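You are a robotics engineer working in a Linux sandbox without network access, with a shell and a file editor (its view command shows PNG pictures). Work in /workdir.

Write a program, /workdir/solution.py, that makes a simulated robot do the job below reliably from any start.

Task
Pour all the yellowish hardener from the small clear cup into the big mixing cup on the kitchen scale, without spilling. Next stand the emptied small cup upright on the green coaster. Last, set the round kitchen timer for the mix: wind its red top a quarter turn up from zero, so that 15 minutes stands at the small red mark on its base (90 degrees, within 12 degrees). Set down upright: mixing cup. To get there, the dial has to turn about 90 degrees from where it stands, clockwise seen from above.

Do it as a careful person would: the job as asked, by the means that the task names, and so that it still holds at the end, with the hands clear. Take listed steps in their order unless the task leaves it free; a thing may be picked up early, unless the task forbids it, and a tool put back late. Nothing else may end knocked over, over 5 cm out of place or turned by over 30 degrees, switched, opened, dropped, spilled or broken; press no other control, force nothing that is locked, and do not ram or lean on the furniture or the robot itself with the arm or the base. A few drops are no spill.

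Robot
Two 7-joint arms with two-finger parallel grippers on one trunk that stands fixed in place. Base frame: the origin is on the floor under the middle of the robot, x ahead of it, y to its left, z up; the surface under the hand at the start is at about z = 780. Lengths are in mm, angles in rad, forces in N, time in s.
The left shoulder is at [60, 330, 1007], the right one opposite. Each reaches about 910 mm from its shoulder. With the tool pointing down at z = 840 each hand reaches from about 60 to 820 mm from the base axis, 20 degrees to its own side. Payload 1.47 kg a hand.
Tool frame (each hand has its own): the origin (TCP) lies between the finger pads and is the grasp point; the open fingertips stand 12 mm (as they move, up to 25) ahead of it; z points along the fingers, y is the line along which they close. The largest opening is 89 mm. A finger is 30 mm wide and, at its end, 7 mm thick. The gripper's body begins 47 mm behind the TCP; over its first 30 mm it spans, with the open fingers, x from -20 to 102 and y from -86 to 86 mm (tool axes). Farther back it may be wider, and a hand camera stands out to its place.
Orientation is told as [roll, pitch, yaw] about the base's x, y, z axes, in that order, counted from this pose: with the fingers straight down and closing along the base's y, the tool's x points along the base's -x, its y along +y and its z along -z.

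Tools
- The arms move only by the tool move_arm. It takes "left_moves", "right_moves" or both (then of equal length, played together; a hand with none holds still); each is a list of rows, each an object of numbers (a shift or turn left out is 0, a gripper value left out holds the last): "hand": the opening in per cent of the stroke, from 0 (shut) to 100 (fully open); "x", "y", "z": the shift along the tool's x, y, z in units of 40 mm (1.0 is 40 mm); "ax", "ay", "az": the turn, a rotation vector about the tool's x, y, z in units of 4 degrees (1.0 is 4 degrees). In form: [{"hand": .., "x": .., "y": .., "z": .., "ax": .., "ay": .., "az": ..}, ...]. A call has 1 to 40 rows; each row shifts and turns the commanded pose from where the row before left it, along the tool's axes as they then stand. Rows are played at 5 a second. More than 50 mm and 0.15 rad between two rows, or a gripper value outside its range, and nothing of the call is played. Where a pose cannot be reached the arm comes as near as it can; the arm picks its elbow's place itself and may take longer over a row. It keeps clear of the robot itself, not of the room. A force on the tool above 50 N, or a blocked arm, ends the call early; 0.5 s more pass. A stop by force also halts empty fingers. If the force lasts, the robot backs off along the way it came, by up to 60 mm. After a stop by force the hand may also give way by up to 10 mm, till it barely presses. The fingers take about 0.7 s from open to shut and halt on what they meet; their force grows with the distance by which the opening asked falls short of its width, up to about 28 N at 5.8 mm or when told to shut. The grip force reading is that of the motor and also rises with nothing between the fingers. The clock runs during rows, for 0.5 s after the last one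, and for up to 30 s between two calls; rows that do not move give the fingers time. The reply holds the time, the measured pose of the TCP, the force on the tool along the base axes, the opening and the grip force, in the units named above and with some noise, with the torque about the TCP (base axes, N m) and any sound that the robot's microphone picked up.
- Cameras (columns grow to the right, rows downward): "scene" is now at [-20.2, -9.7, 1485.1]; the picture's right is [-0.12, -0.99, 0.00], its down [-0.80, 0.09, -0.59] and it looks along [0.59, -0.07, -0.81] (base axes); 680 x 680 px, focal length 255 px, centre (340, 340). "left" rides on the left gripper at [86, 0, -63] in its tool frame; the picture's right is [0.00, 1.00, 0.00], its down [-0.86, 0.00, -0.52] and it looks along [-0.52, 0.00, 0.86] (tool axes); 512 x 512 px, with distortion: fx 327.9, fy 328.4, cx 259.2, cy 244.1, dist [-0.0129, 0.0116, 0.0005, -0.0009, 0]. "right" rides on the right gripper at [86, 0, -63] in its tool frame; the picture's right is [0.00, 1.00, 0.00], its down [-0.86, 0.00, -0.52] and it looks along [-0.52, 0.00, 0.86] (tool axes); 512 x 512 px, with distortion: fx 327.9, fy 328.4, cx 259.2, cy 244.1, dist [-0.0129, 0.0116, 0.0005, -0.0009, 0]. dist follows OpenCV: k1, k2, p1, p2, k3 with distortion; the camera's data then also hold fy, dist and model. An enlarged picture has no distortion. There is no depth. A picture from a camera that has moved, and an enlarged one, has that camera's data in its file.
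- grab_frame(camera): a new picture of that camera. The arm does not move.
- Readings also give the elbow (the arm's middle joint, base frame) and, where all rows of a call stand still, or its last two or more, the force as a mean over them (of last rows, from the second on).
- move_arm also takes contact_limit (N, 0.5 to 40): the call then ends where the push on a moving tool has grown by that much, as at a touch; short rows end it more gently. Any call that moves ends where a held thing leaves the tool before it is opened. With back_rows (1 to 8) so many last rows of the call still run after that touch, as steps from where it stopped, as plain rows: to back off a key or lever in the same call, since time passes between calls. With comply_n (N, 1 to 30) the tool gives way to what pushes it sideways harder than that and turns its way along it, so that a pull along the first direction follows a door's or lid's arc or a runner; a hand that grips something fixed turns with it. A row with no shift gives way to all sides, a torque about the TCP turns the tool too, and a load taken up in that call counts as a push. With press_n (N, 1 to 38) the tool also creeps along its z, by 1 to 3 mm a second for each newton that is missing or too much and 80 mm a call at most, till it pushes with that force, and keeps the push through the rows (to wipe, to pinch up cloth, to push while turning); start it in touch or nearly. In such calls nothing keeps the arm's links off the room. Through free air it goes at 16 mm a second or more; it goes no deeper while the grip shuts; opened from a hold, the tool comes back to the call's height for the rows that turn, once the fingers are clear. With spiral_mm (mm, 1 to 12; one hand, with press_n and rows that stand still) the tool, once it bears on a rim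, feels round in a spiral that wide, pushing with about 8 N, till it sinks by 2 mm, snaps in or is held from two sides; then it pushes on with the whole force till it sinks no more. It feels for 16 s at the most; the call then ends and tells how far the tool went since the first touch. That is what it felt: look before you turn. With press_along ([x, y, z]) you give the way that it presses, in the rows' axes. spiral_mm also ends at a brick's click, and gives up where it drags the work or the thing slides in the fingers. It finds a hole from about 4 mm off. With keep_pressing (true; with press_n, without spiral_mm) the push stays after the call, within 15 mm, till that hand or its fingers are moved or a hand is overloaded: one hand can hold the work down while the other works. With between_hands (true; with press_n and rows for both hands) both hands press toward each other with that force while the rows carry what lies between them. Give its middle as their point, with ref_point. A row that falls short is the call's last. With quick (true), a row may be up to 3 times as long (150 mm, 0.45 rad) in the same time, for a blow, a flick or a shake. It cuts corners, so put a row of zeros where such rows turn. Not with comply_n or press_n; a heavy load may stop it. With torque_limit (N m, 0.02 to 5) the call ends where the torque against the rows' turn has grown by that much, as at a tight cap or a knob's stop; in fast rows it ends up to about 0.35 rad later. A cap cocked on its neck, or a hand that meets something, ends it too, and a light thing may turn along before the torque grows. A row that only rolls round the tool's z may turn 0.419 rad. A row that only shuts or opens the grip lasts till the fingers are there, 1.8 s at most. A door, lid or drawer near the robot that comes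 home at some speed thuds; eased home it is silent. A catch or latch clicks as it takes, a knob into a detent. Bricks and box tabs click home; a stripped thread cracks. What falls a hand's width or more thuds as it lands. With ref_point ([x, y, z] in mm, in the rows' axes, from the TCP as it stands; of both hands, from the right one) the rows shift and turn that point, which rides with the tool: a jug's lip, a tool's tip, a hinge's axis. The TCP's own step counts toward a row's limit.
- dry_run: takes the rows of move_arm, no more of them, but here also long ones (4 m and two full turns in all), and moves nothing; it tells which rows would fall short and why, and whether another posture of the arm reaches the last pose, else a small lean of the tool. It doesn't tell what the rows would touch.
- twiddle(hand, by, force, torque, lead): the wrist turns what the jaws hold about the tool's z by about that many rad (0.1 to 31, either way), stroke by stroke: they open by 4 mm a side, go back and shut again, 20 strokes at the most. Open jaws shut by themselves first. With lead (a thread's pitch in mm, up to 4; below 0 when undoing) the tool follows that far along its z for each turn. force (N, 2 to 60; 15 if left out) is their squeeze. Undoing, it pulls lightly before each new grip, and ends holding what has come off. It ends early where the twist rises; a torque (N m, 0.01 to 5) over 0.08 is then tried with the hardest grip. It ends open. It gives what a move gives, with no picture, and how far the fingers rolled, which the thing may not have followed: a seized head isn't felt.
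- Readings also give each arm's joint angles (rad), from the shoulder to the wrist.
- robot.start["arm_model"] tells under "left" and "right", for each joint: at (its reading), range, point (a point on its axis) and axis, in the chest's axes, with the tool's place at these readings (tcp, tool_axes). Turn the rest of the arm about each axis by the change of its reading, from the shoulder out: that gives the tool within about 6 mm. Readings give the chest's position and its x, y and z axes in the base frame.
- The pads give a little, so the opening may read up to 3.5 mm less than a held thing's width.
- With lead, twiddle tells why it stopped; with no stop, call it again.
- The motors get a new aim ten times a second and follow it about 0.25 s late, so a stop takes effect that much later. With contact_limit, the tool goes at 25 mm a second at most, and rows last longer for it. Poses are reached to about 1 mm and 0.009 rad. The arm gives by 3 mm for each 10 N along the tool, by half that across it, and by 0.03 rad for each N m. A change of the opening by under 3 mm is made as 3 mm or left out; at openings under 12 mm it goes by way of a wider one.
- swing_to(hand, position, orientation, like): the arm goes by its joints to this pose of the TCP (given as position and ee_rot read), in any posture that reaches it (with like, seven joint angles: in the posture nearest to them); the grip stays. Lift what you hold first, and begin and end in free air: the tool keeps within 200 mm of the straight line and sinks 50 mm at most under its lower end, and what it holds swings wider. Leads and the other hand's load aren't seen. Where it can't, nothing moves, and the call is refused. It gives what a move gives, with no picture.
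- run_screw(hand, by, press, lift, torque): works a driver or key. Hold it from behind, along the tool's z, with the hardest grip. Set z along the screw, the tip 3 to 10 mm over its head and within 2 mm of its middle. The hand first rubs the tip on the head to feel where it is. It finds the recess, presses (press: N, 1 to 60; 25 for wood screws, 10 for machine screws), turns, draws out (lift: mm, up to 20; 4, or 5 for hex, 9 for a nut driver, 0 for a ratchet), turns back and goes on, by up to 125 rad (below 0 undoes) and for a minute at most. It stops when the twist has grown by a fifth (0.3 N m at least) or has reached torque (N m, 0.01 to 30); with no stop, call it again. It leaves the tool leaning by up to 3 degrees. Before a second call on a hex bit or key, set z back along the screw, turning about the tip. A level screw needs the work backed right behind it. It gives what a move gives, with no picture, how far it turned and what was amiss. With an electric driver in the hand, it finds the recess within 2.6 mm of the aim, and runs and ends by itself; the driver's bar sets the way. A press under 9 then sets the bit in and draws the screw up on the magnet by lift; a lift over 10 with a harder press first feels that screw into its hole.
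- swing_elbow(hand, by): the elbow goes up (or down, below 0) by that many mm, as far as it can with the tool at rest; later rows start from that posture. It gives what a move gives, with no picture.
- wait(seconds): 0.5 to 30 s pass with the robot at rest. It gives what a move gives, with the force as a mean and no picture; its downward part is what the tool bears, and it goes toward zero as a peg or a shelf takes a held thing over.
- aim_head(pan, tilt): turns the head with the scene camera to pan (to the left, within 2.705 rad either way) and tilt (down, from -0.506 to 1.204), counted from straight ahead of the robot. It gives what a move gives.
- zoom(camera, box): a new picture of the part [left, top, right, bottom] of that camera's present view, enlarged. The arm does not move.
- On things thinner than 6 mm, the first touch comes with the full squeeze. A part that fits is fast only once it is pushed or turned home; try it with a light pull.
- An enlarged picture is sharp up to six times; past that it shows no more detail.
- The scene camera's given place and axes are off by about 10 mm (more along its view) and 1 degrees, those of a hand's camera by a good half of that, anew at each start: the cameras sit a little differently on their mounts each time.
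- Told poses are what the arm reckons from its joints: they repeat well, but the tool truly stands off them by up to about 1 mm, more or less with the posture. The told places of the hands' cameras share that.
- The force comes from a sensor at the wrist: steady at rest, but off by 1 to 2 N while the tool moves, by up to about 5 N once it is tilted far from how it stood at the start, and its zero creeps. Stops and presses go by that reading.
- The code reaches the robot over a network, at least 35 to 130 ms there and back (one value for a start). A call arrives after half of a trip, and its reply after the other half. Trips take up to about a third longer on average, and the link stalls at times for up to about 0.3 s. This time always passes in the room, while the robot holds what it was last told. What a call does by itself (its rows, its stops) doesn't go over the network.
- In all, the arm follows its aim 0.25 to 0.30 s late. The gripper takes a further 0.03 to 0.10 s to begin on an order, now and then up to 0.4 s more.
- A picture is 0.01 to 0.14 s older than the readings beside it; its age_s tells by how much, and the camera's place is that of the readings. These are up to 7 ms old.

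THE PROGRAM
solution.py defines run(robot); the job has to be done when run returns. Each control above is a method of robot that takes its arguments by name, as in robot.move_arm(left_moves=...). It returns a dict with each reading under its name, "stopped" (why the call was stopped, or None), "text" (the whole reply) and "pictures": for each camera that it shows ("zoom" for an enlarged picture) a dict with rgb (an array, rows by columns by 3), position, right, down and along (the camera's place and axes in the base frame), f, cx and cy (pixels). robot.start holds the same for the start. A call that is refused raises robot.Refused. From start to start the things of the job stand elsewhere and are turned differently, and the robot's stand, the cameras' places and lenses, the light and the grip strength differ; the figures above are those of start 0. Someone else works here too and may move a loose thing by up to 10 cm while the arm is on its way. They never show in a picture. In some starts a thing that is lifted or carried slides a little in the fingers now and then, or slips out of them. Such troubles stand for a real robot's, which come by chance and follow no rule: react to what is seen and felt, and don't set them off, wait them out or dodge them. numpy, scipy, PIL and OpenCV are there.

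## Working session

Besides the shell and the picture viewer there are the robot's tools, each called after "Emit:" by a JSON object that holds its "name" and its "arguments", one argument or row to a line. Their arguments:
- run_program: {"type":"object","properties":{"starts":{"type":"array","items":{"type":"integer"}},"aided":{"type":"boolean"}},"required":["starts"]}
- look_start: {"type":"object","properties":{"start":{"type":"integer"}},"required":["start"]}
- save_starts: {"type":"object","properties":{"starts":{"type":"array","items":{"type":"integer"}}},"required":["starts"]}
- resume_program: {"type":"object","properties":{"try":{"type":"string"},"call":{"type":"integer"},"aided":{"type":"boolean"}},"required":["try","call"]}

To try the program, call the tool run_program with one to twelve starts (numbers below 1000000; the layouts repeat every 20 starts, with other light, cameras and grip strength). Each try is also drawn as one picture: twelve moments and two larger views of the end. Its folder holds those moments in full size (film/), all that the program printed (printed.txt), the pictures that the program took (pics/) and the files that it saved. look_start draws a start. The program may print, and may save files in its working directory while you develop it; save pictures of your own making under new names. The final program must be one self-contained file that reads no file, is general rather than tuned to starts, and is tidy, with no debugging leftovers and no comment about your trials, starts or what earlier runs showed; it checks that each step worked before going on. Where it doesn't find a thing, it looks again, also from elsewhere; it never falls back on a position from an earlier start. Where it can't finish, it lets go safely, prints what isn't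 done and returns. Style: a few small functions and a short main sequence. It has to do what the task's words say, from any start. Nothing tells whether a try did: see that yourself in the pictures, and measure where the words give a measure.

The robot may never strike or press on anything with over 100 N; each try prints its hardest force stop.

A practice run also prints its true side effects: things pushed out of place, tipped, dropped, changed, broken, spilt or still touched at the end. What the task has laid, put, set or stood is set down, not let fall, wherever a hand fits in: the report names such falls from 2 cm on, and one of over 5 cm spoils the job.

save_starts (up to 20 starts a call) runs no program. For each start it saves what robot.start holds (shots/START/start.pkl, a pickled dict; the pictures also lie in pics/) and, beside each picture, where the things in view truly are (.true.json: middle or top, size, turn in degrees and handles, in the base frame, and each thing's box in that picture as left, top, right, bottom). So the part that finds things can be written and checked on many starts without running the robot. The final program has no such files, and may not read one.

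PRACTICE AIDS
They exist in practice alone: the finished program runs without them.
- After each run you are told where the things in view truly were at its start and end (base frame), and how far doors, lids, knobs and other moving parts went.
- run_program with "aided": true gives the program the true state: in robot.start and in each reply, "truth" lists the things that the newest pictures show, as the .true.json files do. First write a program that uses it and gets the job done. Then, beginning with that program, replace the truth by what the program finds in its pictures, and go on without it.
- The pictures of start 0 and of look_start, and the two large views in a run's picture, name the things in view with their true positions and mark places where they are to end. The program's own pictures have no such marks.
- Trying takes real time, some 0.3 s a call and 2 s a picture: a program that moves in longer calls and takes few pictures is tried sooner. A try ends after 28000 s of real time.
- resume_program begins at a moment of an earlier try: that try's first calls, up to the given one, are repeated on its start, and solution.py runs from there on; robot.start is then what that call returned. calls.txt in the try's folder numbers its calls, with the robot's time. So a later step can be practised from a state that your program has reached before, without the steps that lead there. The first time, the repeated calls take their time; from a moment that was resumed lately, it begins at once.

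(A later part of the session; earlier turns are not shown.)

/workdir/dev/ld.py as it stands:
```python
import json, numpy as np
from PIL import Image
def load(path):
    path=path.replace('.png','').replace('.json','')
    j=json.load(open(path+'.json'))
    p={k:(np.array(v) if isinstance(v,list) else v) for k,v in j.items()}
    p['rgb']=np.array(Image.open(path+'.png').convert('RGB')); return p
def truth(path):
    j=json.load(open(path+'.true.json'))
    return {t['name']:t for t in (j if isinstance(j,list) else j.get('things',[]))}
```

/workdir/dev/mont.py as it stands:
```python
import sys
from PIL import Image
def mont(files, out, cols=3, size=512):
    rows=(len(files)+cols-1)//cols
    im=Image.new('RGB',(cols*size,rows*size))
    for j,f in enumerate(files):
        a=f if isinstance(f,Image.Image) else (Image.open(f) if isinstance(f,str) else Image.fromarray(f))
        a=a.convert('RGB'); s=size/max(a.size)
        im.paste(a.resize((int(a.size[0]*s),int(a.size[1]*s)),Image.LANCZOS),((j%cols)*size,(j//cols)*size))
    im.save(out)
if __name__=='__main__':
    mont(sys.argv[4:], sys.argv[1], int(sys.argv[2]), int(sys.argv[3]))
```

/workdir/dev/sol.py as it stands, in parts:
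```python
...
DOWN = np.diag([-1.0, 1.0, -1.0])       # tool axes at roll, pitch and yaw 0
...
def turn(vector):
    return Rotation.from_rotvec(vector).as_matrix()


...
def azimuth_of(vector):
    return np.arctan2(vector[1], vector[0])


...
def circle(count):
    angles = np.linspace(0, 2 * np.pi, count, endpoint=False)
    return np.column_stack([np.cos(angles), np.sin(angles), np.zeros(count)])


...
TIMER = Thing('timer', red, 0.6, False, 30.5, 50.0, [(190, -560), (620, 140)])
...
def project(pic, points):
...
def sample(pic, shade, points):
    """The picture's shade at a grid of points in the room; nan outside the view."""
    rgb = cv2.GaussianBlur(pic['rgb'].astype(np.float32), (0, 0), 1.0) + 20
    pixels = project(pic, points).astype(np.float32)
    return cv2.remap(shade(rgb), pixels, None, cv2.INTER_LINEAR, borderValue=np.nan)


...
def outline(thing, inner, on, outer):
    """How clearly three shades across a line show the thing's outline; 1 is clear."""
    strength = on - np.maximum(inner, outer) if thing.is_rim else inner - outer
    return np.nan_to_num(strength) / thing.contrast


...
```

```bash
cd /workdir && python3 - <<'E'
import pickle,sys,numpy as np
sys.path.insert(0,'dev')
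from mont import mont
ims=[]
for f in ['runs/014_start10/timer_94.pkl','runs/014_start10/timer_123.pkl','runs/014_start6/timer_96.pkl']:
    (c,views),dial,tim=pickle.load(open(f,'rb'))
    print(f,c,dial,tim)
    for p,cc in views: ims.append(p['rgb']); print(p['rgb'].shape,p['f'],np.round(p['position'],1),np.round(cc,1))
mont(ims,'/tmp/m.png',5,380)
E
```

```text
runs/014_start10/timer_94.pkl [ 400.87273632 -259.01680657  831.15833435] {'name': 'dial', 'centre': [400.0, -258.0, 828.0], 'moves': 'turns', 'axis': [0.0, 0.0, -1.0], 'pivot': [400.0, -258.0, 819.0], 'now': 0.0, 'shut_open': [0.0, 355.0]} {'name': 'kitchen timer', 'centre': [400.0, -258.0, 797.0], 'size': [62.0, 62.0, 34.0], 'yaw': -66.0, 'tilt': 0, 'foot_top_z': [780.0, 814.0]}
(512, 512, 3) 579.5 [ 333.7 -224.   937.8] [ 406.5 -262.   834.7]
(512, 512, 3) 589.1 [ 420.5 -180.8  938.5] [ 400.2 -264.8  834.4]
(512, 512, 3) 587.0 [ 492.6 -246.   938.3] [ 392.4 -259.1  832.8]
(512, 512, 3) 593.1 [ 457.6 -336.8  938.5] [ 398.6 -253.8  835.2]
(512, 512, 3) 593.4 [ 359.8 -336.9  938.4] [ 405.2 -255.6  836. ]
runs/014_start10/timer_123.pkl [ 401.90450141 -258.76493182  831.28651357] {'name': 'dial', 'centre': [401.0, -258.0, 828.0], 'moves': 'turns', 'axis': [0.0, 0.0, -1.0], 'pivot': [401.0, -258.0, 819.0], 'now': 89.6, 'shut_open': [0.0, 355.0]} {'name': 'kitchen timer', 'centre': [401.0, -258.0, 797.0], 'size': [62.0, 62.0, 34.0], 'yaw': -66.0, 'tilt': 0, 'foot_top_z': [780.0, 814.0]}
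(512, 512, 3) 583.6 [ 328.6 -221.5  938.5] [ 407.4 -261.6  835.3]
(512, 512, 3) 589.1 [ 415.2 -177.6  938.4] [ 401.1 -264.7  833.9]
(512, 512, 3) 585.0 [ 488.  -242.3  938.2] [ 393.4 -259.1  832.3]
(512, 512, 3) 593.4 [ 453.2 -333.9  938.4] [ 400.  -253.1  835.2]
(512, 512, 3) 591.2 [ 355.9 -334.2  938.1] [ 406.2 -255.5  835.9]
runs/014_start6/timer_96.pkl [ 340.54679486 -152.55841867  830.07288085] {'name': 'dial', 'centre': [340.0, -153.0, 828.0], 'moves': 'turns', 'axis': [0.0, 0.0, -1.0], 'pivot': [340.0, -153.0, 819.0], 'now': 0.0, 'shut_open': [0.0, 355.0]} {'name': 'kitchen timer', 'centre': [340.0, -153.0, 797.0], 'size': [62.0, 62.0, 34.0], 'yaw': -154.0, 'tilt': 0, 'foot_top_z': [780.0, 814.0]}
(512, 512, 3) 593.8 [ 251.7 -132.2  938.4] [ 333.8 -147.3  839.4]
(512, 512, 3) 591.2 [320.6 -62.8 938.5] [ 342.9 -143.3  840.4]
(512, 512, 3) 589.8 [ 410.2 -100.6  938.4] [ 348.  -152.8  835.6]
(512, 512, 3) 591.2 [ 406.4 -198.3  938.5] [ 343.7 -159.2  836. ]
(512, 512, 3) 583.6 [ 314.1 -230.   938.4] [ 336.4 -159.9  838.7]
```

View /tmp/m.png

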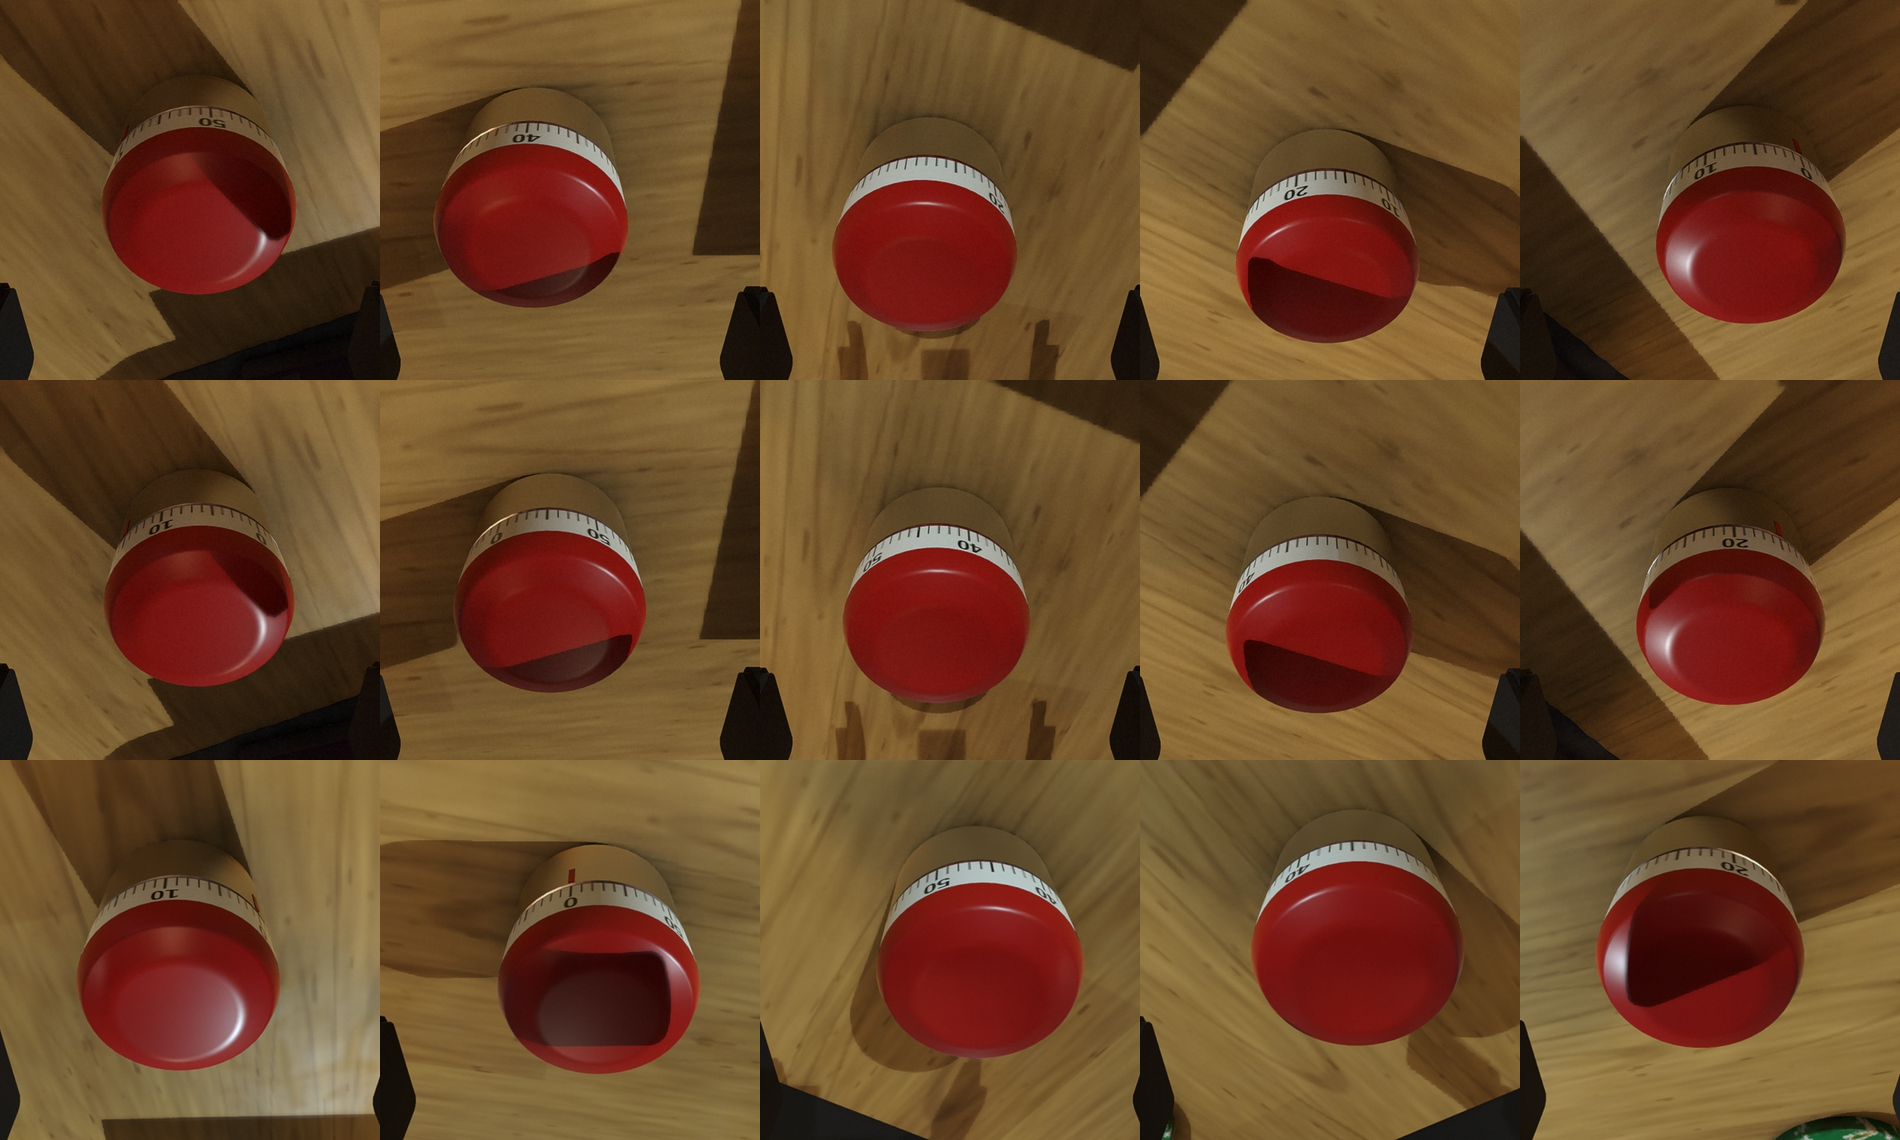

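```bash
cd /workdir && cat runs/012_start1/printed.txt | cut -c1-200 | tail -20; grep -v "glove" runs/012_start1/log.txt | sed -n '/^ *2[0-9] /,/^ *66 /p' | cut -c1-190 | head -90
```

```text
 34  33.5 SLID [-6.4, 0.0, 15.0] [-2.6, -0.1, 14.0] tilt 4 [387.0, 172.0, 928.0]
 58  80.7 SLID [-3.8, -1.2, 14.0] [26.6, 0.8, 7.0] tilt 20 [547.0, 167.0, 1067.0]
 58  80.7 SEE small cup 15 None score 0.42 err None 0.2s
 60  82.3 SLID [26.6, 0.8, 7.0] [30.6, 0.1, 27.5] tilt 46 [564.0, 157.0, 1060.0]
 62  83.5 STOP stopped (left hand): the held thing left the tool; the commanded pose is now the measured one
the cup slipped out of the fingers
 63  85.0 TEXT ['heard: thud']
 72  93.4 SEE small cup 130 None score 0.26 err None 0.3s
_CUP, hover_empty)
  File "solution.py", line 313, in find
    raise Trouble(f'the {thing.name} was not found')
<run_path>.Trouble: the small cup was not found

 20  20.9 swing_to left [376.4, 252.4, 929.6] w 88.7 g 0.0 F [-0.2, 0.3, 0.0] q [-0.78, 0.34, 0.3, 2.37, -2.18, -1.18, 0.49] 
 21  20.9 SEE small cup 20 [387.3, 173.4, 869.2] score 0.97 err [0.3, -0.6, -0.8] 0.2s
 22  22.5 move_arm left [376.3, 253.5, 857.4] w 88.7 g 0.1 F [-0.4, 0.1, 0.1] q [-0.77, 0.55, 0.26, 2.36, -2.17, -1.04, 0.32] 
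 23  22.5 SEE small cup 20 [386.8, 173.0, 868.4] score 0.99 err [-0.2, -1.0, -1.6] 0.2s
 24  24.1 move_arm left [379.5, 225.7, 835.9] w 88.7 g 0.1 F [-0.3, 0.2, 0.2] q [-0.74, 0.61, 0.29, 2.39, -2.1, -0.96, 0.26] 
 25  24.1 SEE small cup 20 [386.5, 173.2, 868.7] score 1.00 err [-0.5, -0.8, -1.3] 0.2s
 26  26.0 move_arm left [384.8, 183.2, 837.0] w 88.7 g 0.1 F [-0.3, 0.2, 0.2] q [-0.7, 0.61, 0.36, 2.43, -1.98, -0.9, 0.23] 
 27  26.0 SEE small cup 20 [386.7, 172.7, 868.7] score 0.86 err [-0.3, -1.3, -1.3] 0.2s
 28  27.6 move_arm left [384.7, 183.4, 837.2] w 76.2 g 0.0 F [-0.2, 0.3, 0.1] q [-0.7, 0.61, 0.36, 2.43, -1.98, -0.9, 0.23] 
 29  28.9 move_arm left [385.0, 183.7, 838.2] w 71.7 g 14.7 F [-0.2, 1.0, 2.7] q [-0.7, 0.61, 0.36, 2.43, -1.98, -0.9, 0.23] 
 30  30.2 move_arm left [384.8, 182.8, 857.0] w 71.7 g 14.5 F [-0.5, 0.1, -0.7] q [-0.69, 0.55, 0.37, 2.44, -1.99, -0.93, 0.29] 
 31  30.2 SEE small cup 15 [386.0, 169.2, 884.7] score 0.92 err [-0.0, -3.8, -4.3] 0.3s
 31  30.2 HOLD [-13.7, 0.7, -27.6] true [-6.4, 0.0, 15.0] 0
 32  32.3 move_arm left [385.5, 182.9, 937.5] w 71.1 g 12.5 F [-0.3, 0.1, -0.9] q [-0.68, 0.28, 0.39, 2.42, -2.03, -1.09, 0.53] 
 34  33.5 SLID [-6.4, 0.0, 15.0] [-2.6, -0.1, 14.0] tilt 4 [387.0, 172.0, 928.0]
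 35  33.5 HEAD mixing cup [808.0, 85.0, 964.0] 0.56 err [9.0, 0.0, 0.0]
 36  35.1 swing_to left [462.3, 180.9, 994.5] w 71.1 g 12.2 F [-0.1, 0.4, -0.9] q [-0.66, 0.03, 0.4, 2.48, -1.68, -0.97, 0.75] 
 37  36.5 swing_to left [539.8, 176.5, 1051.6] w 71.1 g 13.0 F [0.1, 0.2, -0.7] q [-0.58, -0.16, 0.47, 2.41, -1.43, -0.63, 1.08] 
 38  36.5 SEE small cup 15 [551.2, 168.8, 1083.0] score 0.80 err [2.2, -2.2, -7.0] 0.3s
 38  36.5 HOLD [-13.8, 0.3, -31.3] true [-3.0, -0.3, 14.1] 4
 39  36.5 SEE mixing cup 130 [798.2, 86.6, 962.9] score 0.98 err [-0.8, 1.6, -1.1] 0.5s
 40  38.7 swing_to left [601.5, 166.2, 1059.1] w 71.1 g 12.5 F [0.0, 0.4, -1.0] q [-0.52, -0.04, 0.53, 2.26, -1.33, -0.4, 1.09] 
 41  40.2 swing_to left [662.7, 156.8, 1065.8] w 71.1 g 12.3 F [-0.6, 0.2, -2.4] q [-0.41, 0.13, 0.53, 2.01, -1.54, -0.14, 1.38] 
 42  41.3 swing_to left [725.2, 147.9, 1075.3] w 71.1 g 12.7 F [-0.1, 0.5, -0.9] q [-0.33, 0.3, 0.55, 1.82, -1.4, 0.1, 1.27] 
 43  42.5 swing_to left [787.6, 138.2, 1082.3] w 71.1 g 12.3 F [0.0, 0.0, -1.2] q [-0.22, 0.5, 0.58, 1.54, -1.36, 0.34, 1.23] 
 44  42.5 SEE small cup 15 [800.7, 137.0, 1113.6] score 0.75 err [2.7, -0.0, -8.4] 0.3s
 44  42.5 HOLD [-13.1, 0.4, -31.4] true [-2.8, 0.5, 13.7] 4
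 45  42.5 SEE mixing cup 40 [798.4, 86.7, 964.4] score 0.69 err [-0.6, 1.7, 0.4] 0.2s
 46  47.1 move_arm left [788.5, 147.4, 1063.3] w 71.1 g 12.4 F [0.2, 0.0, -1.2] q [0.03, 0.51, 0.44, 1.52, -1.66, 0.74, 0.99] 
 47  47.1 SEE small cup 15 [800.9, 126.6, 1087.3] score 0.87 err [1.9, -26.4, -39.7] 0.3s
 47  47.1 HOLD [-13.3, 0.1, -31.4] true [-2.4, -0.6, 13.2] 40
 48  55.4 move_arm left [787.4, 126.6, 1063.3] w 71.1 g 11.2 F [0.3, 0.0, -0.2] q [0.28, 0.62, 0.3, 1.52, -2.04, 1.16, 0.6] 
 49  55.4 SEE small cup 15 [798.4, 94.1, 1063.1] score 0.71 err [-0.6, -41.9, -57.9] 0.3s
 49  55.4 HOLD [-13.0, 0.3, -31.8] true [-3.3, -1.7, 14.6] 90
 50  59.4 move_arm left [786.3, 102.4, 1077.9] w 71.1 g 11.8 F [0.1, 0.1, -0.3] q [0.4, 0.68, 0.18, 1.52, -2.24, 1.3, 0.29] 
 51  59.4 SEE small cup 15 [797.4, 74.0, 1061.4] score 0.84 err [0.4, -36.0, -93.6] 0.3s
 51  59.4 HOLD [-12.9, 0.3, -32.1] true [-3.7, -1.2, 13.9] 120
 53  68.5 SEE small cup 15 [797.5, 74.0, 1061.5] score 0.85 err [0.5, -36.0, -93.5] 0.3s
 53  68.5 HOLD [-12.9, 0.2, -32.0] true [-3.8, -1.2, 14.0] 120
 53  68.5 LIQUID 0.000
 54  76.7 move_arm left [787.9, 137.5, 1082.4] w 70.7 g 10.5 F [0.1, 0.2, -0.2] q [-0.2, 0.49, 0.55, 1.54, -1.36, 0.33, 1.24] 
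 55  78.2 swing_to left [701.3, 150.9, 1070.5] w 70.7 g 10.8 F [0.1, -0.1, -0.1] q [-0.29, 0.22, 0.46, 1.9, -1.43, -0.01, 1.31] 
 56  79.5 swing_to left [615.7, 165.1, 1058.1] w 70.7 g 10.6 F [0.2, 0.4, 0.0] q [-0.39, -0.01, 0.43, 2.25, -1.22, -0.34, 1.02] 
 57  80.7 swing_to left [531.0, 178.1, 1047.5] w 72.8 g 0.3 F [0.3, 0.4, -0.2] q [-0.43, -0.18, 0.32, 2.45, -1.42, -0.62, 1.06] 
 58  80.7 SLID [-3.8, -1.2, 14.0] [26.6, 0.8, 7.0] tilt 20 [547.0, 167.0, 1067.0]
 58  80.7 SEE small cup 15 None score 0.42 err None 0.2s
 58  80.7 HOLD [-12.9, 0.2, -32.0] true [26.6, 0.8, 7.0] 20
 60  82.3 SLID [26.6, 0.8, 7.0] [30.6, 0.1, 27.5] tilt 46 [564.0, 157.0, 1060.0]
 61  82.3 HEAD coaster [429.0, -80.0, 789.0] 0.97 err [4.0, -3.0, 0.0]
 62  83.5 swing_to left [531.0, 178.1, 1047.3] w 66.3 g 0.9 F [0.1, 0.2, 0.0] q [-0.43, -0.18, 0.32, 2.45, -1.43, -0.62, 1.06] DEV [-0.16, -0.22, 0.01, 0.0, 0.04, 0.18, 0.29]
 62  83.5 STOP stopped (left hand): the held thing left the tool; the commanded pose is now the measured one
 63  85.0 move_arm left [531.0, 178.1, 1047.3] w 88.7 g 0.1 F [0.1, 0.3, 0.2] q [-0.43, -0.18, 0.32, 2.45, -1.43, -0.62, 1.06] 
 63  85.0 TEXT ['heard: thud']
 64  87.9 move_arm left [471.8, 215.7, 1127.1] w 88.7 g 0.1 F [-0.1, 0.6, 0.0] q [-0.53, -0.42, 0.23, 2.34, -1.87, -0.84, 1.56] 
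 67  89.0 HEAD small cup [583.0, 124.0, 869.5] 0.20 err [-67.0, -14.0, -12.5]
 70  90.9 HEAD small cup [584.0, 125.0, 869.5] 0.22 err [-66.0, -13.0, -12.5]
 71  93.4 swing_to left [561.6, 158.5, 1041.0] w 88.7 g 0.2 F [0.2, 0.3, -0.1] q [0.26, 0.38, -0.2, 1.4, -2.58, -1.08, 2.05] 
 72  93.4 SEE small cup 130 None score 0.26 err None 0.3s
 75  95.5 HEAD small cup [582.0, 120.0, 869.5] 0.21 err [-68.0, -18.0, -12.5]
 76  97.0 swing_to left [559.3, 154.4, 1041.2] w 88.7 g 0.1 F [-0.1, 0.3, 0.0] q [0.26, 0.37, -0.2, 1.4, -2.58, -1.08, 2.05] 
 77  97.0 SEE small cup 130 None score 0.25 err None 0.3s
 78  98.9 swing_to left [299.1, -60.9, 1040.8] w 88.7 g 0.2 F [0.1, 0.1, 0.2] q [0.55, 0.18, 0.21, 1.68, -2.64, -1.07, 1.87] 
 79  98.9 SEE small cup 130 None score 0.15 err None 0.3s
 80 101.3 swing_to left [301.5, 138.9, 1041.2] w 88.7 g 0.1 F [0.0, 0.1, 0.4] q [-0.39, -0.16, 0.53, 2.12, -2.5, -1.31, 1.2] 
 81 101.3 SEE small cup 130 None score 0.19 err None 0.3s
 82 103.4 swing_to left [282.1, 340.7, 1041.3] w 88.7 g 0.2 F [-0.2, 0.2, -0.1] q [-1.08, -0.32, 0.36, 2.3, -2.57, -1.47, 0.86] 
 83 103.4 SEE small cup 130 None score 0.08 err None 0.3s
 84 107.0 swing_to left [478.4, -60.9, 1041.1] w 88.7 g 0.1 F [-0.2, 0.1, 0.1] q [0.92, 0.56, -0.59, 1.19, -2.38, -1.17, 2.1] 
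 85 107.0 SEE small cup 130 None score 0.18 err None 0.3s
 86 109.4 swing_to left [476.5, 138.9, 1041.3] w 88.7 g 0.0 F [-0.1, 0.3, 0.2] q [-0.03, 0.18, 0.19, 1.68, -2.63, -1.07, 1.86] 
 87 109.4 SEE small cup 130 None score 0.20 err None 0.3s
 88 111.6 swing_to left [465.2, 333.1, 1041.2] w 88.7 g 0.1 F [0.0, 0.3, 0.0] q [-0.74, 0.06, 0.4, 1.85, -2.59, -1.12, 1.65] 
 89 111.6 SEE small cup 130 None score 0.36 err None 0.3s
 89 111.6 Traceback (most recent call last):
  File "solution.py", line 682, in run
    try: _run(Spy(robot))
         ~~~~^^^^^^^^^^^^
  File "solution.py", line 614, in run
    cup = with_cup(left, stand_on_coaster)
  File "solution.py", line 544, in with_cup
    take_cup(arm)
    ~~~~~~~~^^^^^
  File "solution.py", line 406, in take_cup
    rim = find(arm, SMALL_CUP, hover_empty)
  File "solution.py", line 313, in find
    raise Trouble(f'the {thing.name} was not found')
<run_path>.Trouble: the small cup was not found

 89 111.6 END
```

```bash
cd /workdir && cat runs/013_start1/printed.txt | cut -c1-220 | tail -50; cat dev/r1.py | head -60
```

```text
wait 80.2 w 70.4 g 10.7 (array([ 0.6,  0.1, 11.5]), 5) None
wait 83.1 w 70.4 g 10.2 (array([ 0.6,  0.1, 11.5]), 5) None
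wait 85.9 w 70.4 g 10.6 (array([ 0.5,  0.1, 11.5]), 5) None
wait 88.8 w 70.4 g 10.4 (array([ 0.6,  0.1, 11.5]), 5) None
move 90.0 w 70.4 g 10.5 (array([ 0.3,  0.2, 12.1]), 5) None
move 91.2 w 70.4 g 10.6 (array([ 1.2,  0.4, 11.8]), 5) None
move 92.4 w 70.4 g 10.2 (array([ 0.5,  0.3, 12.2]), 5) None
move 93.4 w 70.4 g 10.9 (array([ 1. ,  0.3, 12.5]), 5) None
move 95.3 w 70.4 g 10.9 (array([ 0.8,  0.1, 12.3]), 5) None
move 96.5 w 70.4 g 10.1 (array([ 0.4,  1. , 12.3]), 5) None
move 97.6 w 70.4 g 10.3 (array([ 0.5,  0.7, 11.7]), 5) None
move 98.6 w 70.4 g 10.5 (array([ 0.5, -0.1, 12.1]), 5) None
move 99.7 w 70.4 g 10.9 (array([-0.2,  0.2, 12.1]), 5) None
move 100.8 w 70.4 g 10.5 (array([ 0.2,  0.5, 11.8]), 5) None
move 102.1 w 70.4 g 10.6 (array([ 0.6,  0.4, 11.7]), 5) None
move 103.1 w 72.4 g 0.5 (array([36.2,  0.5, 12.4]), 21) None
wait 105.9 w 66.0 g 0.0 (array([-63. , -83.2, 352.1]), 85) None
wait 108.7 w 66.0 g 0.0 (array([-63. , -83.2, 352.1]), 85) None
wait 111.5 w 66.0 g 0.1 (array([-63.1, -82.5, 352.3]), 85) None

def run(robot):
    arm = Arm(robot, 'left') if 'arm_model' in robot.start else None
    out = []
    def look(tag, r):
        T = {t['name']: t for t in robot.grab_frame(camera='left')['truth']}; t = T.get('small mixing cup')
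        p = np.array(r['left_position']); R = Rotation.from_euler('xyz', r['left_ee_rot']).as_matrix() @ DOWN
        print(tag, r['t'], 'w', r['left_width'], 'g', r['left_grasp_force'], t and (np.round(R.T @ (t['centre'] - p), 1), t['tilt']), r['stopped'])
        return p, R
    for k in range(4): p, R = look('wait', robot.wait(seconds=2))
    d = R.T @ np.array([-256, 40, -35.]) / 40 / 12
    for k in range(12):
        look('move', robot.move_arm(left_moves=[dict(x=float(d[0]), y=float(d[1]), z=float(d[2]))]))
    for k in range(3): look('wait', robot.wait(seconds=2))
```

```bash
cd /workdir && sed -n 50,66p runs/012_start1/calls.txt | cut -c1-150; ls runs/012_start1/pics/*.png | sed -n 1,60p | xargs -n1 basename | tr '\n' ' '; echo; ls runs/013_start1/pics/*.png | xargs -n1 basename | tr '\n' ' '
```

```text
50 59.4 s move_arm
51 59.5 s grab_frame
52 68.5 s wait
53 68.7 s grab_frame
54 76.7 s move_arm
55 78.2 s swing_to
56 79.5 s swing_to
57 80.7 s swing_to
58 80.9 s grab_frame
59 82.3 s aim_head
60 82.5 s grab_frame
61 82.7 s zoom
62 83.5 s swing_to
63 85.0 s move_arm
64 87.9 s move_arm
65 89.0 s aim_head
66 89.2 s grab_frame
000_left.png 000_right.png 000_scene.png 004_scene.png 005_zoom.png 008_left.png 010_left.png 011_zoom.png 013_left.png 014_zoom.png 017_left.png 018_zoom.png 020_left.png 021_zoom.png 023_left.png 026_left.png 028_left.png 030_left.png 035_left.png 039_scene.png 040_zoom.png 043_left.png 044_left.png 050_left.png 051_left.png 054_left.png 057_left.png 059_left.png 062_left.png 068_left.png 071_scene.png 072_zoom.png 078_scene.png 079_zoom.png 081_scene.png 082_zoom.png 084_left.png 086_scene.png 087_zoom.png 089_left.png 091_left.png 094_left.png 096_left.png 099_left.png 101_left.png 103_left.png 
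068_left.png 071_left.png 073_left.png 076_left.png 078_left.png 080_left.png 082_left.png 084_left.png 087_left.png 089_left.png 091_left.png 093_left.png 095_left.png 098_left.png 100_left.png 102_left.png 104_left.png 107_left.png 109_left.png 
```

```bash
cd /workdir && python3 dev/mont.py /tmp/m.png 4 450 runs/012_start1/pics/{044_left,062_left,068_left,072_zoom}.png runs/013_start1/pics/{100,102,104,107}_left.png
```

```text
(no output)
```

View /tmp/m.png

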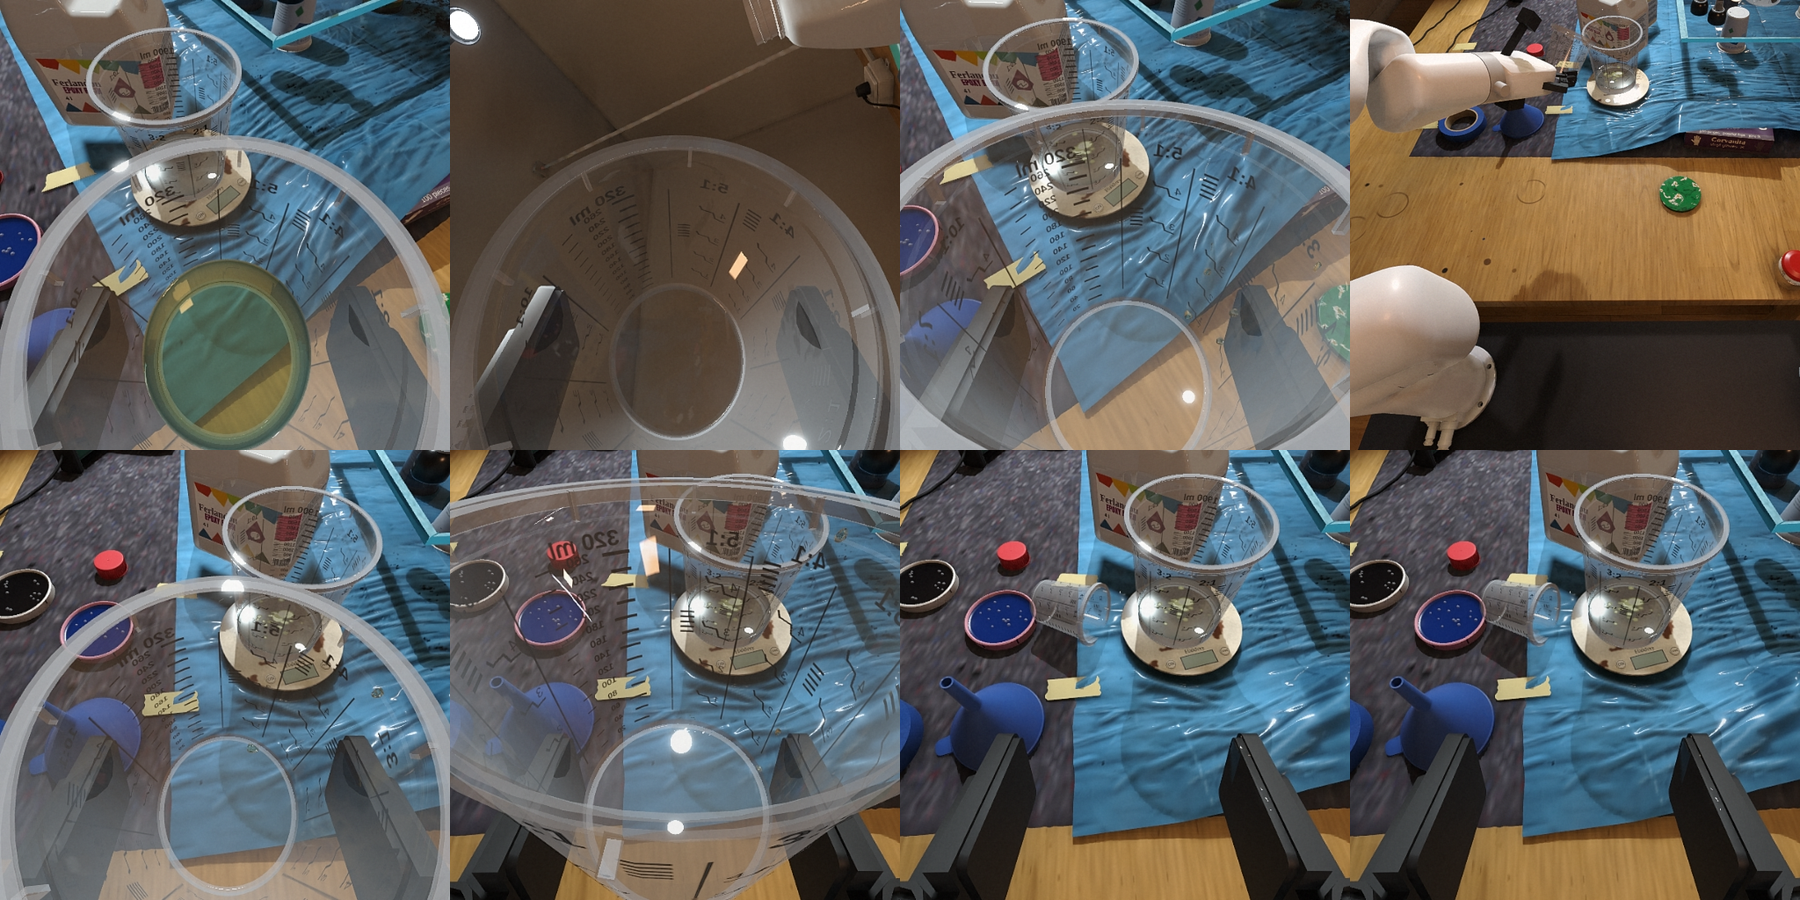

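```bash
cd /workdir && cat > dev/r2.py <<'E'

def run(robot):
    def look(tag, r=None):
        f = robot.grab_frame(camera='left'); r = r or f
        T = {t['name']: t for t in f['truth']}; t = T.get('small mixing cup')
        p = np.array(f['left_position']); R = Rotation.from_euler('xyz', f['left_ee_rot']).as_matrix() @ DOWN
        print(tag, f['t'], 'w', r['left_width'], f['left_width'], 'g', r['left_grasp_force'], f['left_grasp_force'], 'Fz', f['left_ft_force'], t and (np.round(t['centre'] - p).tolist(), t['tilt']), r['stopped'] and r['stopped'][:40])
        return p, R
    p, R = look('start')
    d = R.T @ np.array([-85, 13, -10.]) / 40 / 4
    for k in range(6):
        r = robot.move_arm(left_moves=[dict(x=float(d[0]), y=float(d[1]), z=float(d[2]))])
        look('move', r)
        if r['left_grasp_force'] < 5: break
    for k in range(16): look('look')
E
cat dev/sol.py dev/r2.py > solution.py
```

```text
(no output)
```

Emit:
{"name": "resume_program", "arguments": {
  "try": "012_start1",
  "call": 56,
  "aided": true
}}

```text
start 1: the program crashed; ended at 81 s after 1 calls; force stops 0; side effects: cup small is still touched; picture: runs/015_start1/film.png
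truly, at the start (base frame, mm): small mixing cup middle [387.0, 174.0, 825.0], turned 49.0 degrees; mixing cup middle [799.0, 85.0, 882.0], turned 75.0 degrees; resin coaster middle [425.0, -77.0, 784.0], turned -141.0 degrees; dial middle [236.0, -281.0, 828.0], turned to 0.0 degrees (shut 0.0, open 355.0)
truly, at the end (base frame, mm): small mixing cup middle [625.0, 161.0, 1050.0], turned 107.0 degrees; mixing cup middle [799.0, 85.0, 882.0], turned 75.0 degrees; resin coaster middle [425.0, -77.0, 784.0], turned -141.0 degrees; dial middle [236.0, -281.0, 828.0], turned to 0.0 degrees (shut 0.0, open 355.0); power key middle [719.0, 104.0, 801.0], slid to -0.0 (shut 0.0, open 2.0); funnel middle [650.0, 340.0, 846.0], turned 110.0 degrees; tare key middle [736.0, 26.0, 801.0], slid to -0.0 (shut 0.0, open 2.0); kitchen scale middle [792.0, 79.0, 792.0], turned -78.0 degrees; filled coaster mould middle [820.0, 350.0, 790.0], turned -90.0 degrees; masking tape middle [640.0, 480.0, 796.0], turned -90.0 degrees; kitchen timer middle [236.0, -281.0, 797.0], turned 82.0 degrees; resin canister middle [1011.0, 98.0, 913.0], turned 55.0 degrees; glove box middle [597.0, -206.0, 812.0], turned -97.0 degrees
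truly, parts that move: dial turns from 0 (shut) to 355 (open) degrees: 0 at the start, 0 to 0 on the way, 0 at the end; power key slides from 0 (shut) to 2 (open) mm: -0 at the start, -0 to -0 on the way, -0 at the end; tare key slides from 0 (shut) to 2 (open) mm: -0 at the start, -0 to -0 on the way, -0 at the end
Traceback (most recent call last):
  File "solution.py", line 625, in run
    p, R = look('start')
           ~~~~^^^^^^^^^
  File "solution.py", line 622, in look
    p = np.array(f['left_position']); R = Rotation.from_euler('xyz', f['left_ee_rot']).as_matrix() @ DOWN
                 ~^^^^^^^^^^^^^^^^^
KeyError: 'left_position'
```

```bash
cd /workdir && cat > dev/r2.py <<'E'

def run(robot):
    def look(tag, r):
        f = robot.grab_frame(camera='left')
        T = {t['name']: t for t in f['truth']}; t = T.get('small mixing cup')
        p = np.array(r['left_position']); R = Rotation.from_euler('xyz', r['left_ee_rot']).as_matrix() @ DOWN
        print(tag, r['t'], f.get('t'), 'w', r['left_width'], 'g', r['left_grasp_force'], r['left_ft_force'], t and (np.round(t['centre'] - p).tolist(), t['tilt']), r['stopped'] and r['stopped'][:40])
        return p, R
    p, R = look('start', robot.start)
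    d = R.T @ np.array([-85, 13, -10.]) / 40 / 4
    for k in range(6):
        r = robot.move_arm(left_moves=[dict(x=float(d[0]), y=float(d[1]), z=float(d[2]))])
        look('move', r)
        if r['left_grasp_force'] < 5: break
    for k in range(4): look('look', r)
    for k in range(5):
        r = robot.wait(seconds=0.5); look('wait', r)
E
cat dev/sol.py dev/r2.py > solution.py
```

```text
(no output)
```

Emit:
{"name": "resume_program", "arguments": {
  "try": "012_start1",
  "call": 56,
  "aided": true
}}

```text
start 1: the program ran to its end; ended at 94 s after 27 calls; force stops 0; side effects: cup small is still touched; picture: runs/016_start1/film.png
truly, at the start (base frame, mm): small mixing cup middle [387.0, 174.0, 825.0], turned 49.0 degrees; mixing cup middle [799.0, 85.0, 882.0], turned 75.0 degrees; resin coaster middle [425.0, -77.0, 784.0], turned -141.0 degrees; dial middle [236.0, -281.0, 828.0], turned to 0.0 degrees (shut 0.0, open 355.0)
truly, at the end (base frame, mm): small mixing cup middle [499.0, 180.0, 1039.0], turned 106.0 degrees; mixing cup middle [799.0, 85.0, 882.0], turned 75.0 degrees; resin coaster middle [425.0, -77.0, 784.0], turned -141.0 degrees; dial middle [236.0, -281.0, 828.0], turned to 0.0 degrees (shut 0.0, open 355.0); funnel middle [650.0, 340.0, 846.0], turned 110.0 degrees; power key middle [719.0, 104.0, 801.0], slid to -0.0 (shut 0.0, open 2.0); tare key middle [736.0, 26.0, 801.0], slid to -0.0 (shut 0.0, open 2.0); kitchen scale middle [792.0, 79.0, 792.0], turned -78.0 degrees; kitchen timer middle [236.0, -281.0, 797.0], turned 82.0 degrees; filled coaster mould middle [820.0, 350.0, 790.0], turned -90.0 degrees
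truly, parts that move: dial turns from 0 (shut) to 355 (open) degrees: 0 at the start, 0 to 0 on the way, 0 at the end; power key slides from 0 (shut) to 2 (open) mm: -0 at the start, -0 to -0 on the way, -0 at the end; tare key slides from 0 (shut) to 2 (open) mm: -0 at the start, -0 to -0 on the way, -0 at the end
start 80.2 None w 70.4 g 10.2 [0.4, 0.1, -0.1] ([9.0, -5.0, -3.0], 6) None
move 81.4 None w 70.4 g 9.9 [0.0, 0.3, -0.3] ([10.0, -4.0, -4.0], 6) None
move 82.4 None w 70.4 g 10.0 [0.1, 0.2, -0.2] ([11.0, -5.0, -5.0], 6) None
move 83.5 None w 70.4 g 9.6 [0.1, 0.2, -0.2] ([10.0, -5.0, -4.0], 6) None
move 84.5 None w 70.4 g 9.5 [0.1, 0.4, -0.4] ([10.0, -5.0, -4.0], 6) None
move 85.5 None w 70.4 g 9.9 [-0.3, 0.2, -0.1] ([11.0, -5.0, -4.0], 6) None
move 86.6 None w 70.4 g 9.4 [0.0, 0.4, -0.3] ([10.0, -5.0, -4.0], 6) None
look 86.6 None w 70.4 g 9.4 [0.0, 0.4, -0.3] ([10.0, -5.0, -4.0], 6) None
look 86.6 None w 70.4 g 9.4 [0.0, 0.4, -0.3] ([10.0, -5.0, -4.0], 6) None
look 86.6 None w 70.4 g 9.4 [0.0, 0.4, -0.3] ([10.0, -5.0, -4.0], 6) None
look 86.6 None w 70.4 g 9.4 [0.0, 0.4, -0.3] ([10.0, -5.0, -4.0], 6) None
wait 88.5 None w 70.4 g 9.9 [0.1, 0.2, -0.2] ([10.0, -4.0, -4.0], 6) None
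wait 89.8 None w 70.4 g 9.7 [0.2, 0.2, -0.1] ([10.0, -4.0, -4.0], 6) None
wait 91.1 None w 70.4 g 10.1 [0.0, 0.2, -0.1] ([10.0, -4.0, -4.0], 6) None
wait 92.4 None w 70.4 g 9.6 [0.2, 0.2, 0.0] ([10.0, -4.0, -4.0], 6) None
wait 93.7 None w 70.4 g 9.4 [0.3, 0.3, -0.1] ([10.0, -4.0, -4.0], 6) None
```

```bash
cd /workdir && cat > dev/t8.py <<'E'
import pickle,sys,glob,numpy as np
sys.path.insert(0,'dev')
from sol import *
from ld import load
# edge points per view, then joint fit of profile + mounts
def edges(pic,centre,gap=1.0):
    radii=30.5+np.linspace(-6,6,49); rays=circle(72)
    s=outline(TIMER,*[sample(pic,red,centre+(radii+side)[:,None,None]*rays) for side in (-gap,0,gap)])
    clear=s.max(axis=0)>0.4
    w=np.maximum(s-s.max(axis=0)/2,0)[:,clear]
    return centre+(radii@w/w.sum(axis=0))[:,None]*rays[clear]-pic['position']
sets=[]
for f in sorted(glob.glob('runs/*/timer_*.pkl')):
    (c,views),dial,tim=pickle.load(open(f,'rb'))
    sets.append((f,np.array(dial['centre'][:2]),[(p,edges(p,cc)) for p,cc in views]))
    print(f,[len(e) for p,e in sets[-1][2]])
pickle.dump(sets,open('/tmp/sets.pkl','wb'))
Z=np.array([825,829,833,837,840,843.])
def miss(x):
    R=x[:len(Z)]; out=[]
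    for k,(f,c,views) in enumerate(sets):
        m=x[len(Z)+8*k:][:8]
        for p,s in views:
            told=np.column_stack([p['right'],p['down'],p['along']])
            eye=p['position']+told@m[:3]; d=(s@told)@turn(m[3:6]).T@told.T
            dist=[np.linalg.norm((eye+d*((z-eye[2])/d[:,2])[:,None])[:,:2]-c-m[6:],axis=1)-r for z,r in zip(Z,R)]
            out.append(np.min(dist,axis=0)/0.3)
        out.append(m/[5,5,12,.01,.01,.01,.5,.5])
    out.append([(R[0]-31)/0.05])
    return np.concatenate(out)
x0=np.r_[[31,30.5,29,27,24,19],np.zeros(8*len(sets))]
b=least_squares(miss,x0,loss='soft_l1',x_scale='jac',max_nfev=40)
print(np.round(b.x[:6],1), np.std(b.fun)*0.3, np.median(abs(b.fun))*0.3)
for k,s in enumerate(sets):
    m=b.x[6+8*k:][:8]; print(s[0],np.round(m[:3],1),np.round(np.degrees(m[3:6]),1),np.round(m[6:],1))
E
time python3 dev/t8.py
```

```text
runs/012_start2/timer_127.pkl [72, 72, 72, 72, 72]
runs/012_start2/timer_98.pkl [72, 72, 72, 72, 72]
runs/014_start0/timer_114.pkl [72, 72, 72, 72, 72]
runs/014_start0/timer_163.pkl [72, 72, 72, 72, 72]
runs/014_start10/timer_123.pkl [72, 72, 72, 72, 72]
runs/014_start10/timer_94.pkl [72, 72, 72, 72, 72]
runs/014_start11/timer_123.pkl [72, 72, 72, 72, 72]
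runs/014_start11/timer_94.pkl [72, 72, 72, 72, 72]
runs/014_start5/timer_98.pkl [72, 72, 72, 72, 72]
runs/014_start6/timer_96.pkl [72, 72, 72, 72, 72]
runs/014_start7/timer_127.pkl [72, 72, 72, 72, 72]
runs/014_start9/timer_255.pkl [72, 72, 72, 72, 72]
[27.2 26.4 24.5 19.4 15.3  8.2] 0.47634476364174316 0.13594076358656793
runs/012_start2/timer_127.pkl [ 4.8 -3.1 11. ] [-1.1  0.3  0.6] [-0.2  0.5]
runs/012_start2/timer_98.pkl [ 4.8 -2.9 10.8] [-0.9  0.3  0.1] [ 0.3 -0.7]
runs/014_start0/timer_114.pkl [-2.7 -2.  26.1] [-2.1 -0.4 -0.1] [-1.2  0.4]
runs/014_start0/timer_163.pkl [-2.7 -1.4 25.9] [-1.8 -0.4 -0.1] [-0.1 -0.1]
runs/014_start10/timer_123.pkl [ 0.7 -7.7 12.5] [-0.6  0.2  0.3] [ 0.8 -0.7]
runs/014_start10/timer_94.pkl [ 0.7 -7.2 12.2] [-0.3  0.2  0.2] [ 1.1 -1. ]
runs/014_start11/timer_123.pkl [ 1.5  0.4 12.6] [-0.9  0.7  0.3] [0.1 1. ]
runs/014_start11/timer_94.pkl [ 2.2  0.1 12.6] [-1.1  0.4  0.4] [-0.   0.9]
runs/014_start5/timer_98.pkl [ 3.4  1.  19.5] [-1.  -0.  -0.3] [ 0.1 -0.5]
runs/014_start6/timer_96.pkl [-1.5  0.4 22.7] [-1.2 -0.8 -0.1] [0.6 0.7]
runs/014_start7/timer_127.pkl [-1.7 -4.1 21.1] [-1.  -0.1 -0. ] [0.  0.3]
runs/014_start9/timer_255.pkl [ 2.8 -3.  13.9] [-1.5 -0.3 -0.4] [0.8 0. ]
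real	0m16.925s
user	0m21.112s
sys	0m0.312s
```

```bash
cd /workdir && cat > dev/t9.py <<'E'
import pickle,sys,glob,numpy as np
sys.path.insert(0,'dev')
from sol import *
from mont import mont
sets=pickle.load(open('/tmp/sets.pkl','rb'))
Z=np.array([825,829,833,837,840,843.])
def miss(x):
    R=np.r_[31,x[1:len(Z)]]; out=[]
    for k,(f,c,views) in enumerate(sets):
        m=x[len(Z)+8*k:][:8]
        for p,s in views:
            told=np.column_stack([p['right'],p['down'],p['along']])
            eye=p['position']+told@m[:3]; d=(s@told)@turn(m[3:6]).T@told.T
            dist=[np.linalg.norm((eye+d*((z-eye[2])/d[:,2])[:,None])[:,:2]-c-m[6:],axis=1)-r for z,r in zip(Z,R)]
            out.append(np.min(dist,axis=0)/0.3)
        out.append(m/[5,5,12,.01,.01,.01,.5,.5])
    return np.concatenate(out)
x0=np.r_[[31,30.5,29,27,24,19],np.zeros(8*len(sets))]
b=least_squares(miss,x0,loss='soft_l1',x_scale='jac',max_nfev=40)
print(np.round(b.x[:6],1), np.std(b.fun)*0.3, np.median(abs(b.fun))*0.3)
ims=[]
for k,s in enumerate(sets):
    m=b.x[6+8*k:][:8]; print(s[0],np.round(m[:3],1),np.round(np.degrees(m[3:6]),1),np.round(m[6:],1))
    if k in (4,5,9,10):
        row=[]
        for p,_ in s[2]:
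            told=np.column_stack([p['right'],p['down'],p['along']]); r,d,a=(told@turn(m[3:6])).T
            q=dict(p,position=p['position']+told@m[:3],right=r,down=d,along=a)
            c=np.r_[s[1]+m[6:],0]; az=azimuth_of(q['position']-c)
            A=az+np.radians(np.arange(-50,50,1/3.5)); zz=np.arange(835,795,-0.25)
            P=c+np.stack([31*np.cos(A)[None]+0*zz[:,None],31*np.sin(A)[None]+0*zz[:,None],zz[:,None]+0*A[None]],-1)
            row.append(cv2.remap(p['rgb'],project(q,P).astype(np.float32),None,cv2.INTER_LINEAR))
        ims.append(np.hstack(row))
im=np.vstack(ims).copy()
for k in range(4):
    for z in range(835,795,-5): im[k*160+(835-z)*4,:14]=(0,255,0); cv2.putText(im,str(z),(16,k*160+(835-z)*4+4),0,0.35,(0,255,0))
cv2.imwrite('/tmp/m.png',im[...,::-1])
E
time python3 dev/t9.py
```

```text
[103.3  30.   28.2  23.2  -5.8 -96.6] 0.3714823012622743 0.13690419712235347
runs/012_start2/timer_127.pkl [ 5.6 -3.7 -6.9] [-0.3  0.2  0.6] [-0.6  0.8]
runs/012_start2/timer_98.pkl [ 5.4 -3.7 -7. ] [-0.2  0.3  0.1] [-0.4  0.2]
runs/014_start0/timer_114.pkl [-3.  -2.7 10.4] [-1.3 -0.5 -0.1] [-0.2 -0. ]
runs/014_start0/timer_163.pkl [-3.  -2.  10.1] [-0.9 -0.4 -0.1] [ 0.  -0.4]
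runs/014_start10/timer_123.pkl [ 0.8 -9.  -5.2] [0.3 0.2 0.3] [ 0.5 -0.2]
runs/014_start10/timer_94.pkl [ 0.6 -8.9 -5.3] [0.3 0.2 0.2] [ 0.2 -0.1]
runs/014_start11/timer_123.pkl [ 1.7  0.1 -5. ] [-0.1  0.7  0.3] [0.5 0.8]
runs/014_start11/timer_94.pkl [ 2.4 -0.1 -5. ] [-0.3  0.4  0.5] [0.2 0.2]
runs/014_start5/timer_98.pkl [3.8 0.8 2.9] [-0.2 -0.  -0.3] [-0.5 -0.5]
runs/014_start6/timer_96.pkl [-1.6 -0.   6.5] [-0.4 -0.8 -0.1] [1. 0.]
runs/014_start7/timer_127.pkl [-1.9 -4.9  4.6] [-0.1 -0.1 -0. ] [-0.1  0.1]
runs/014_start9/timer_255.pkl [ 3.1 -3.4 -3.7] [-0.6 -0.2 -0.4] [0.6 0.4]
real	0m12.609s
user	0m15.625s
sys	0m0.064s
```

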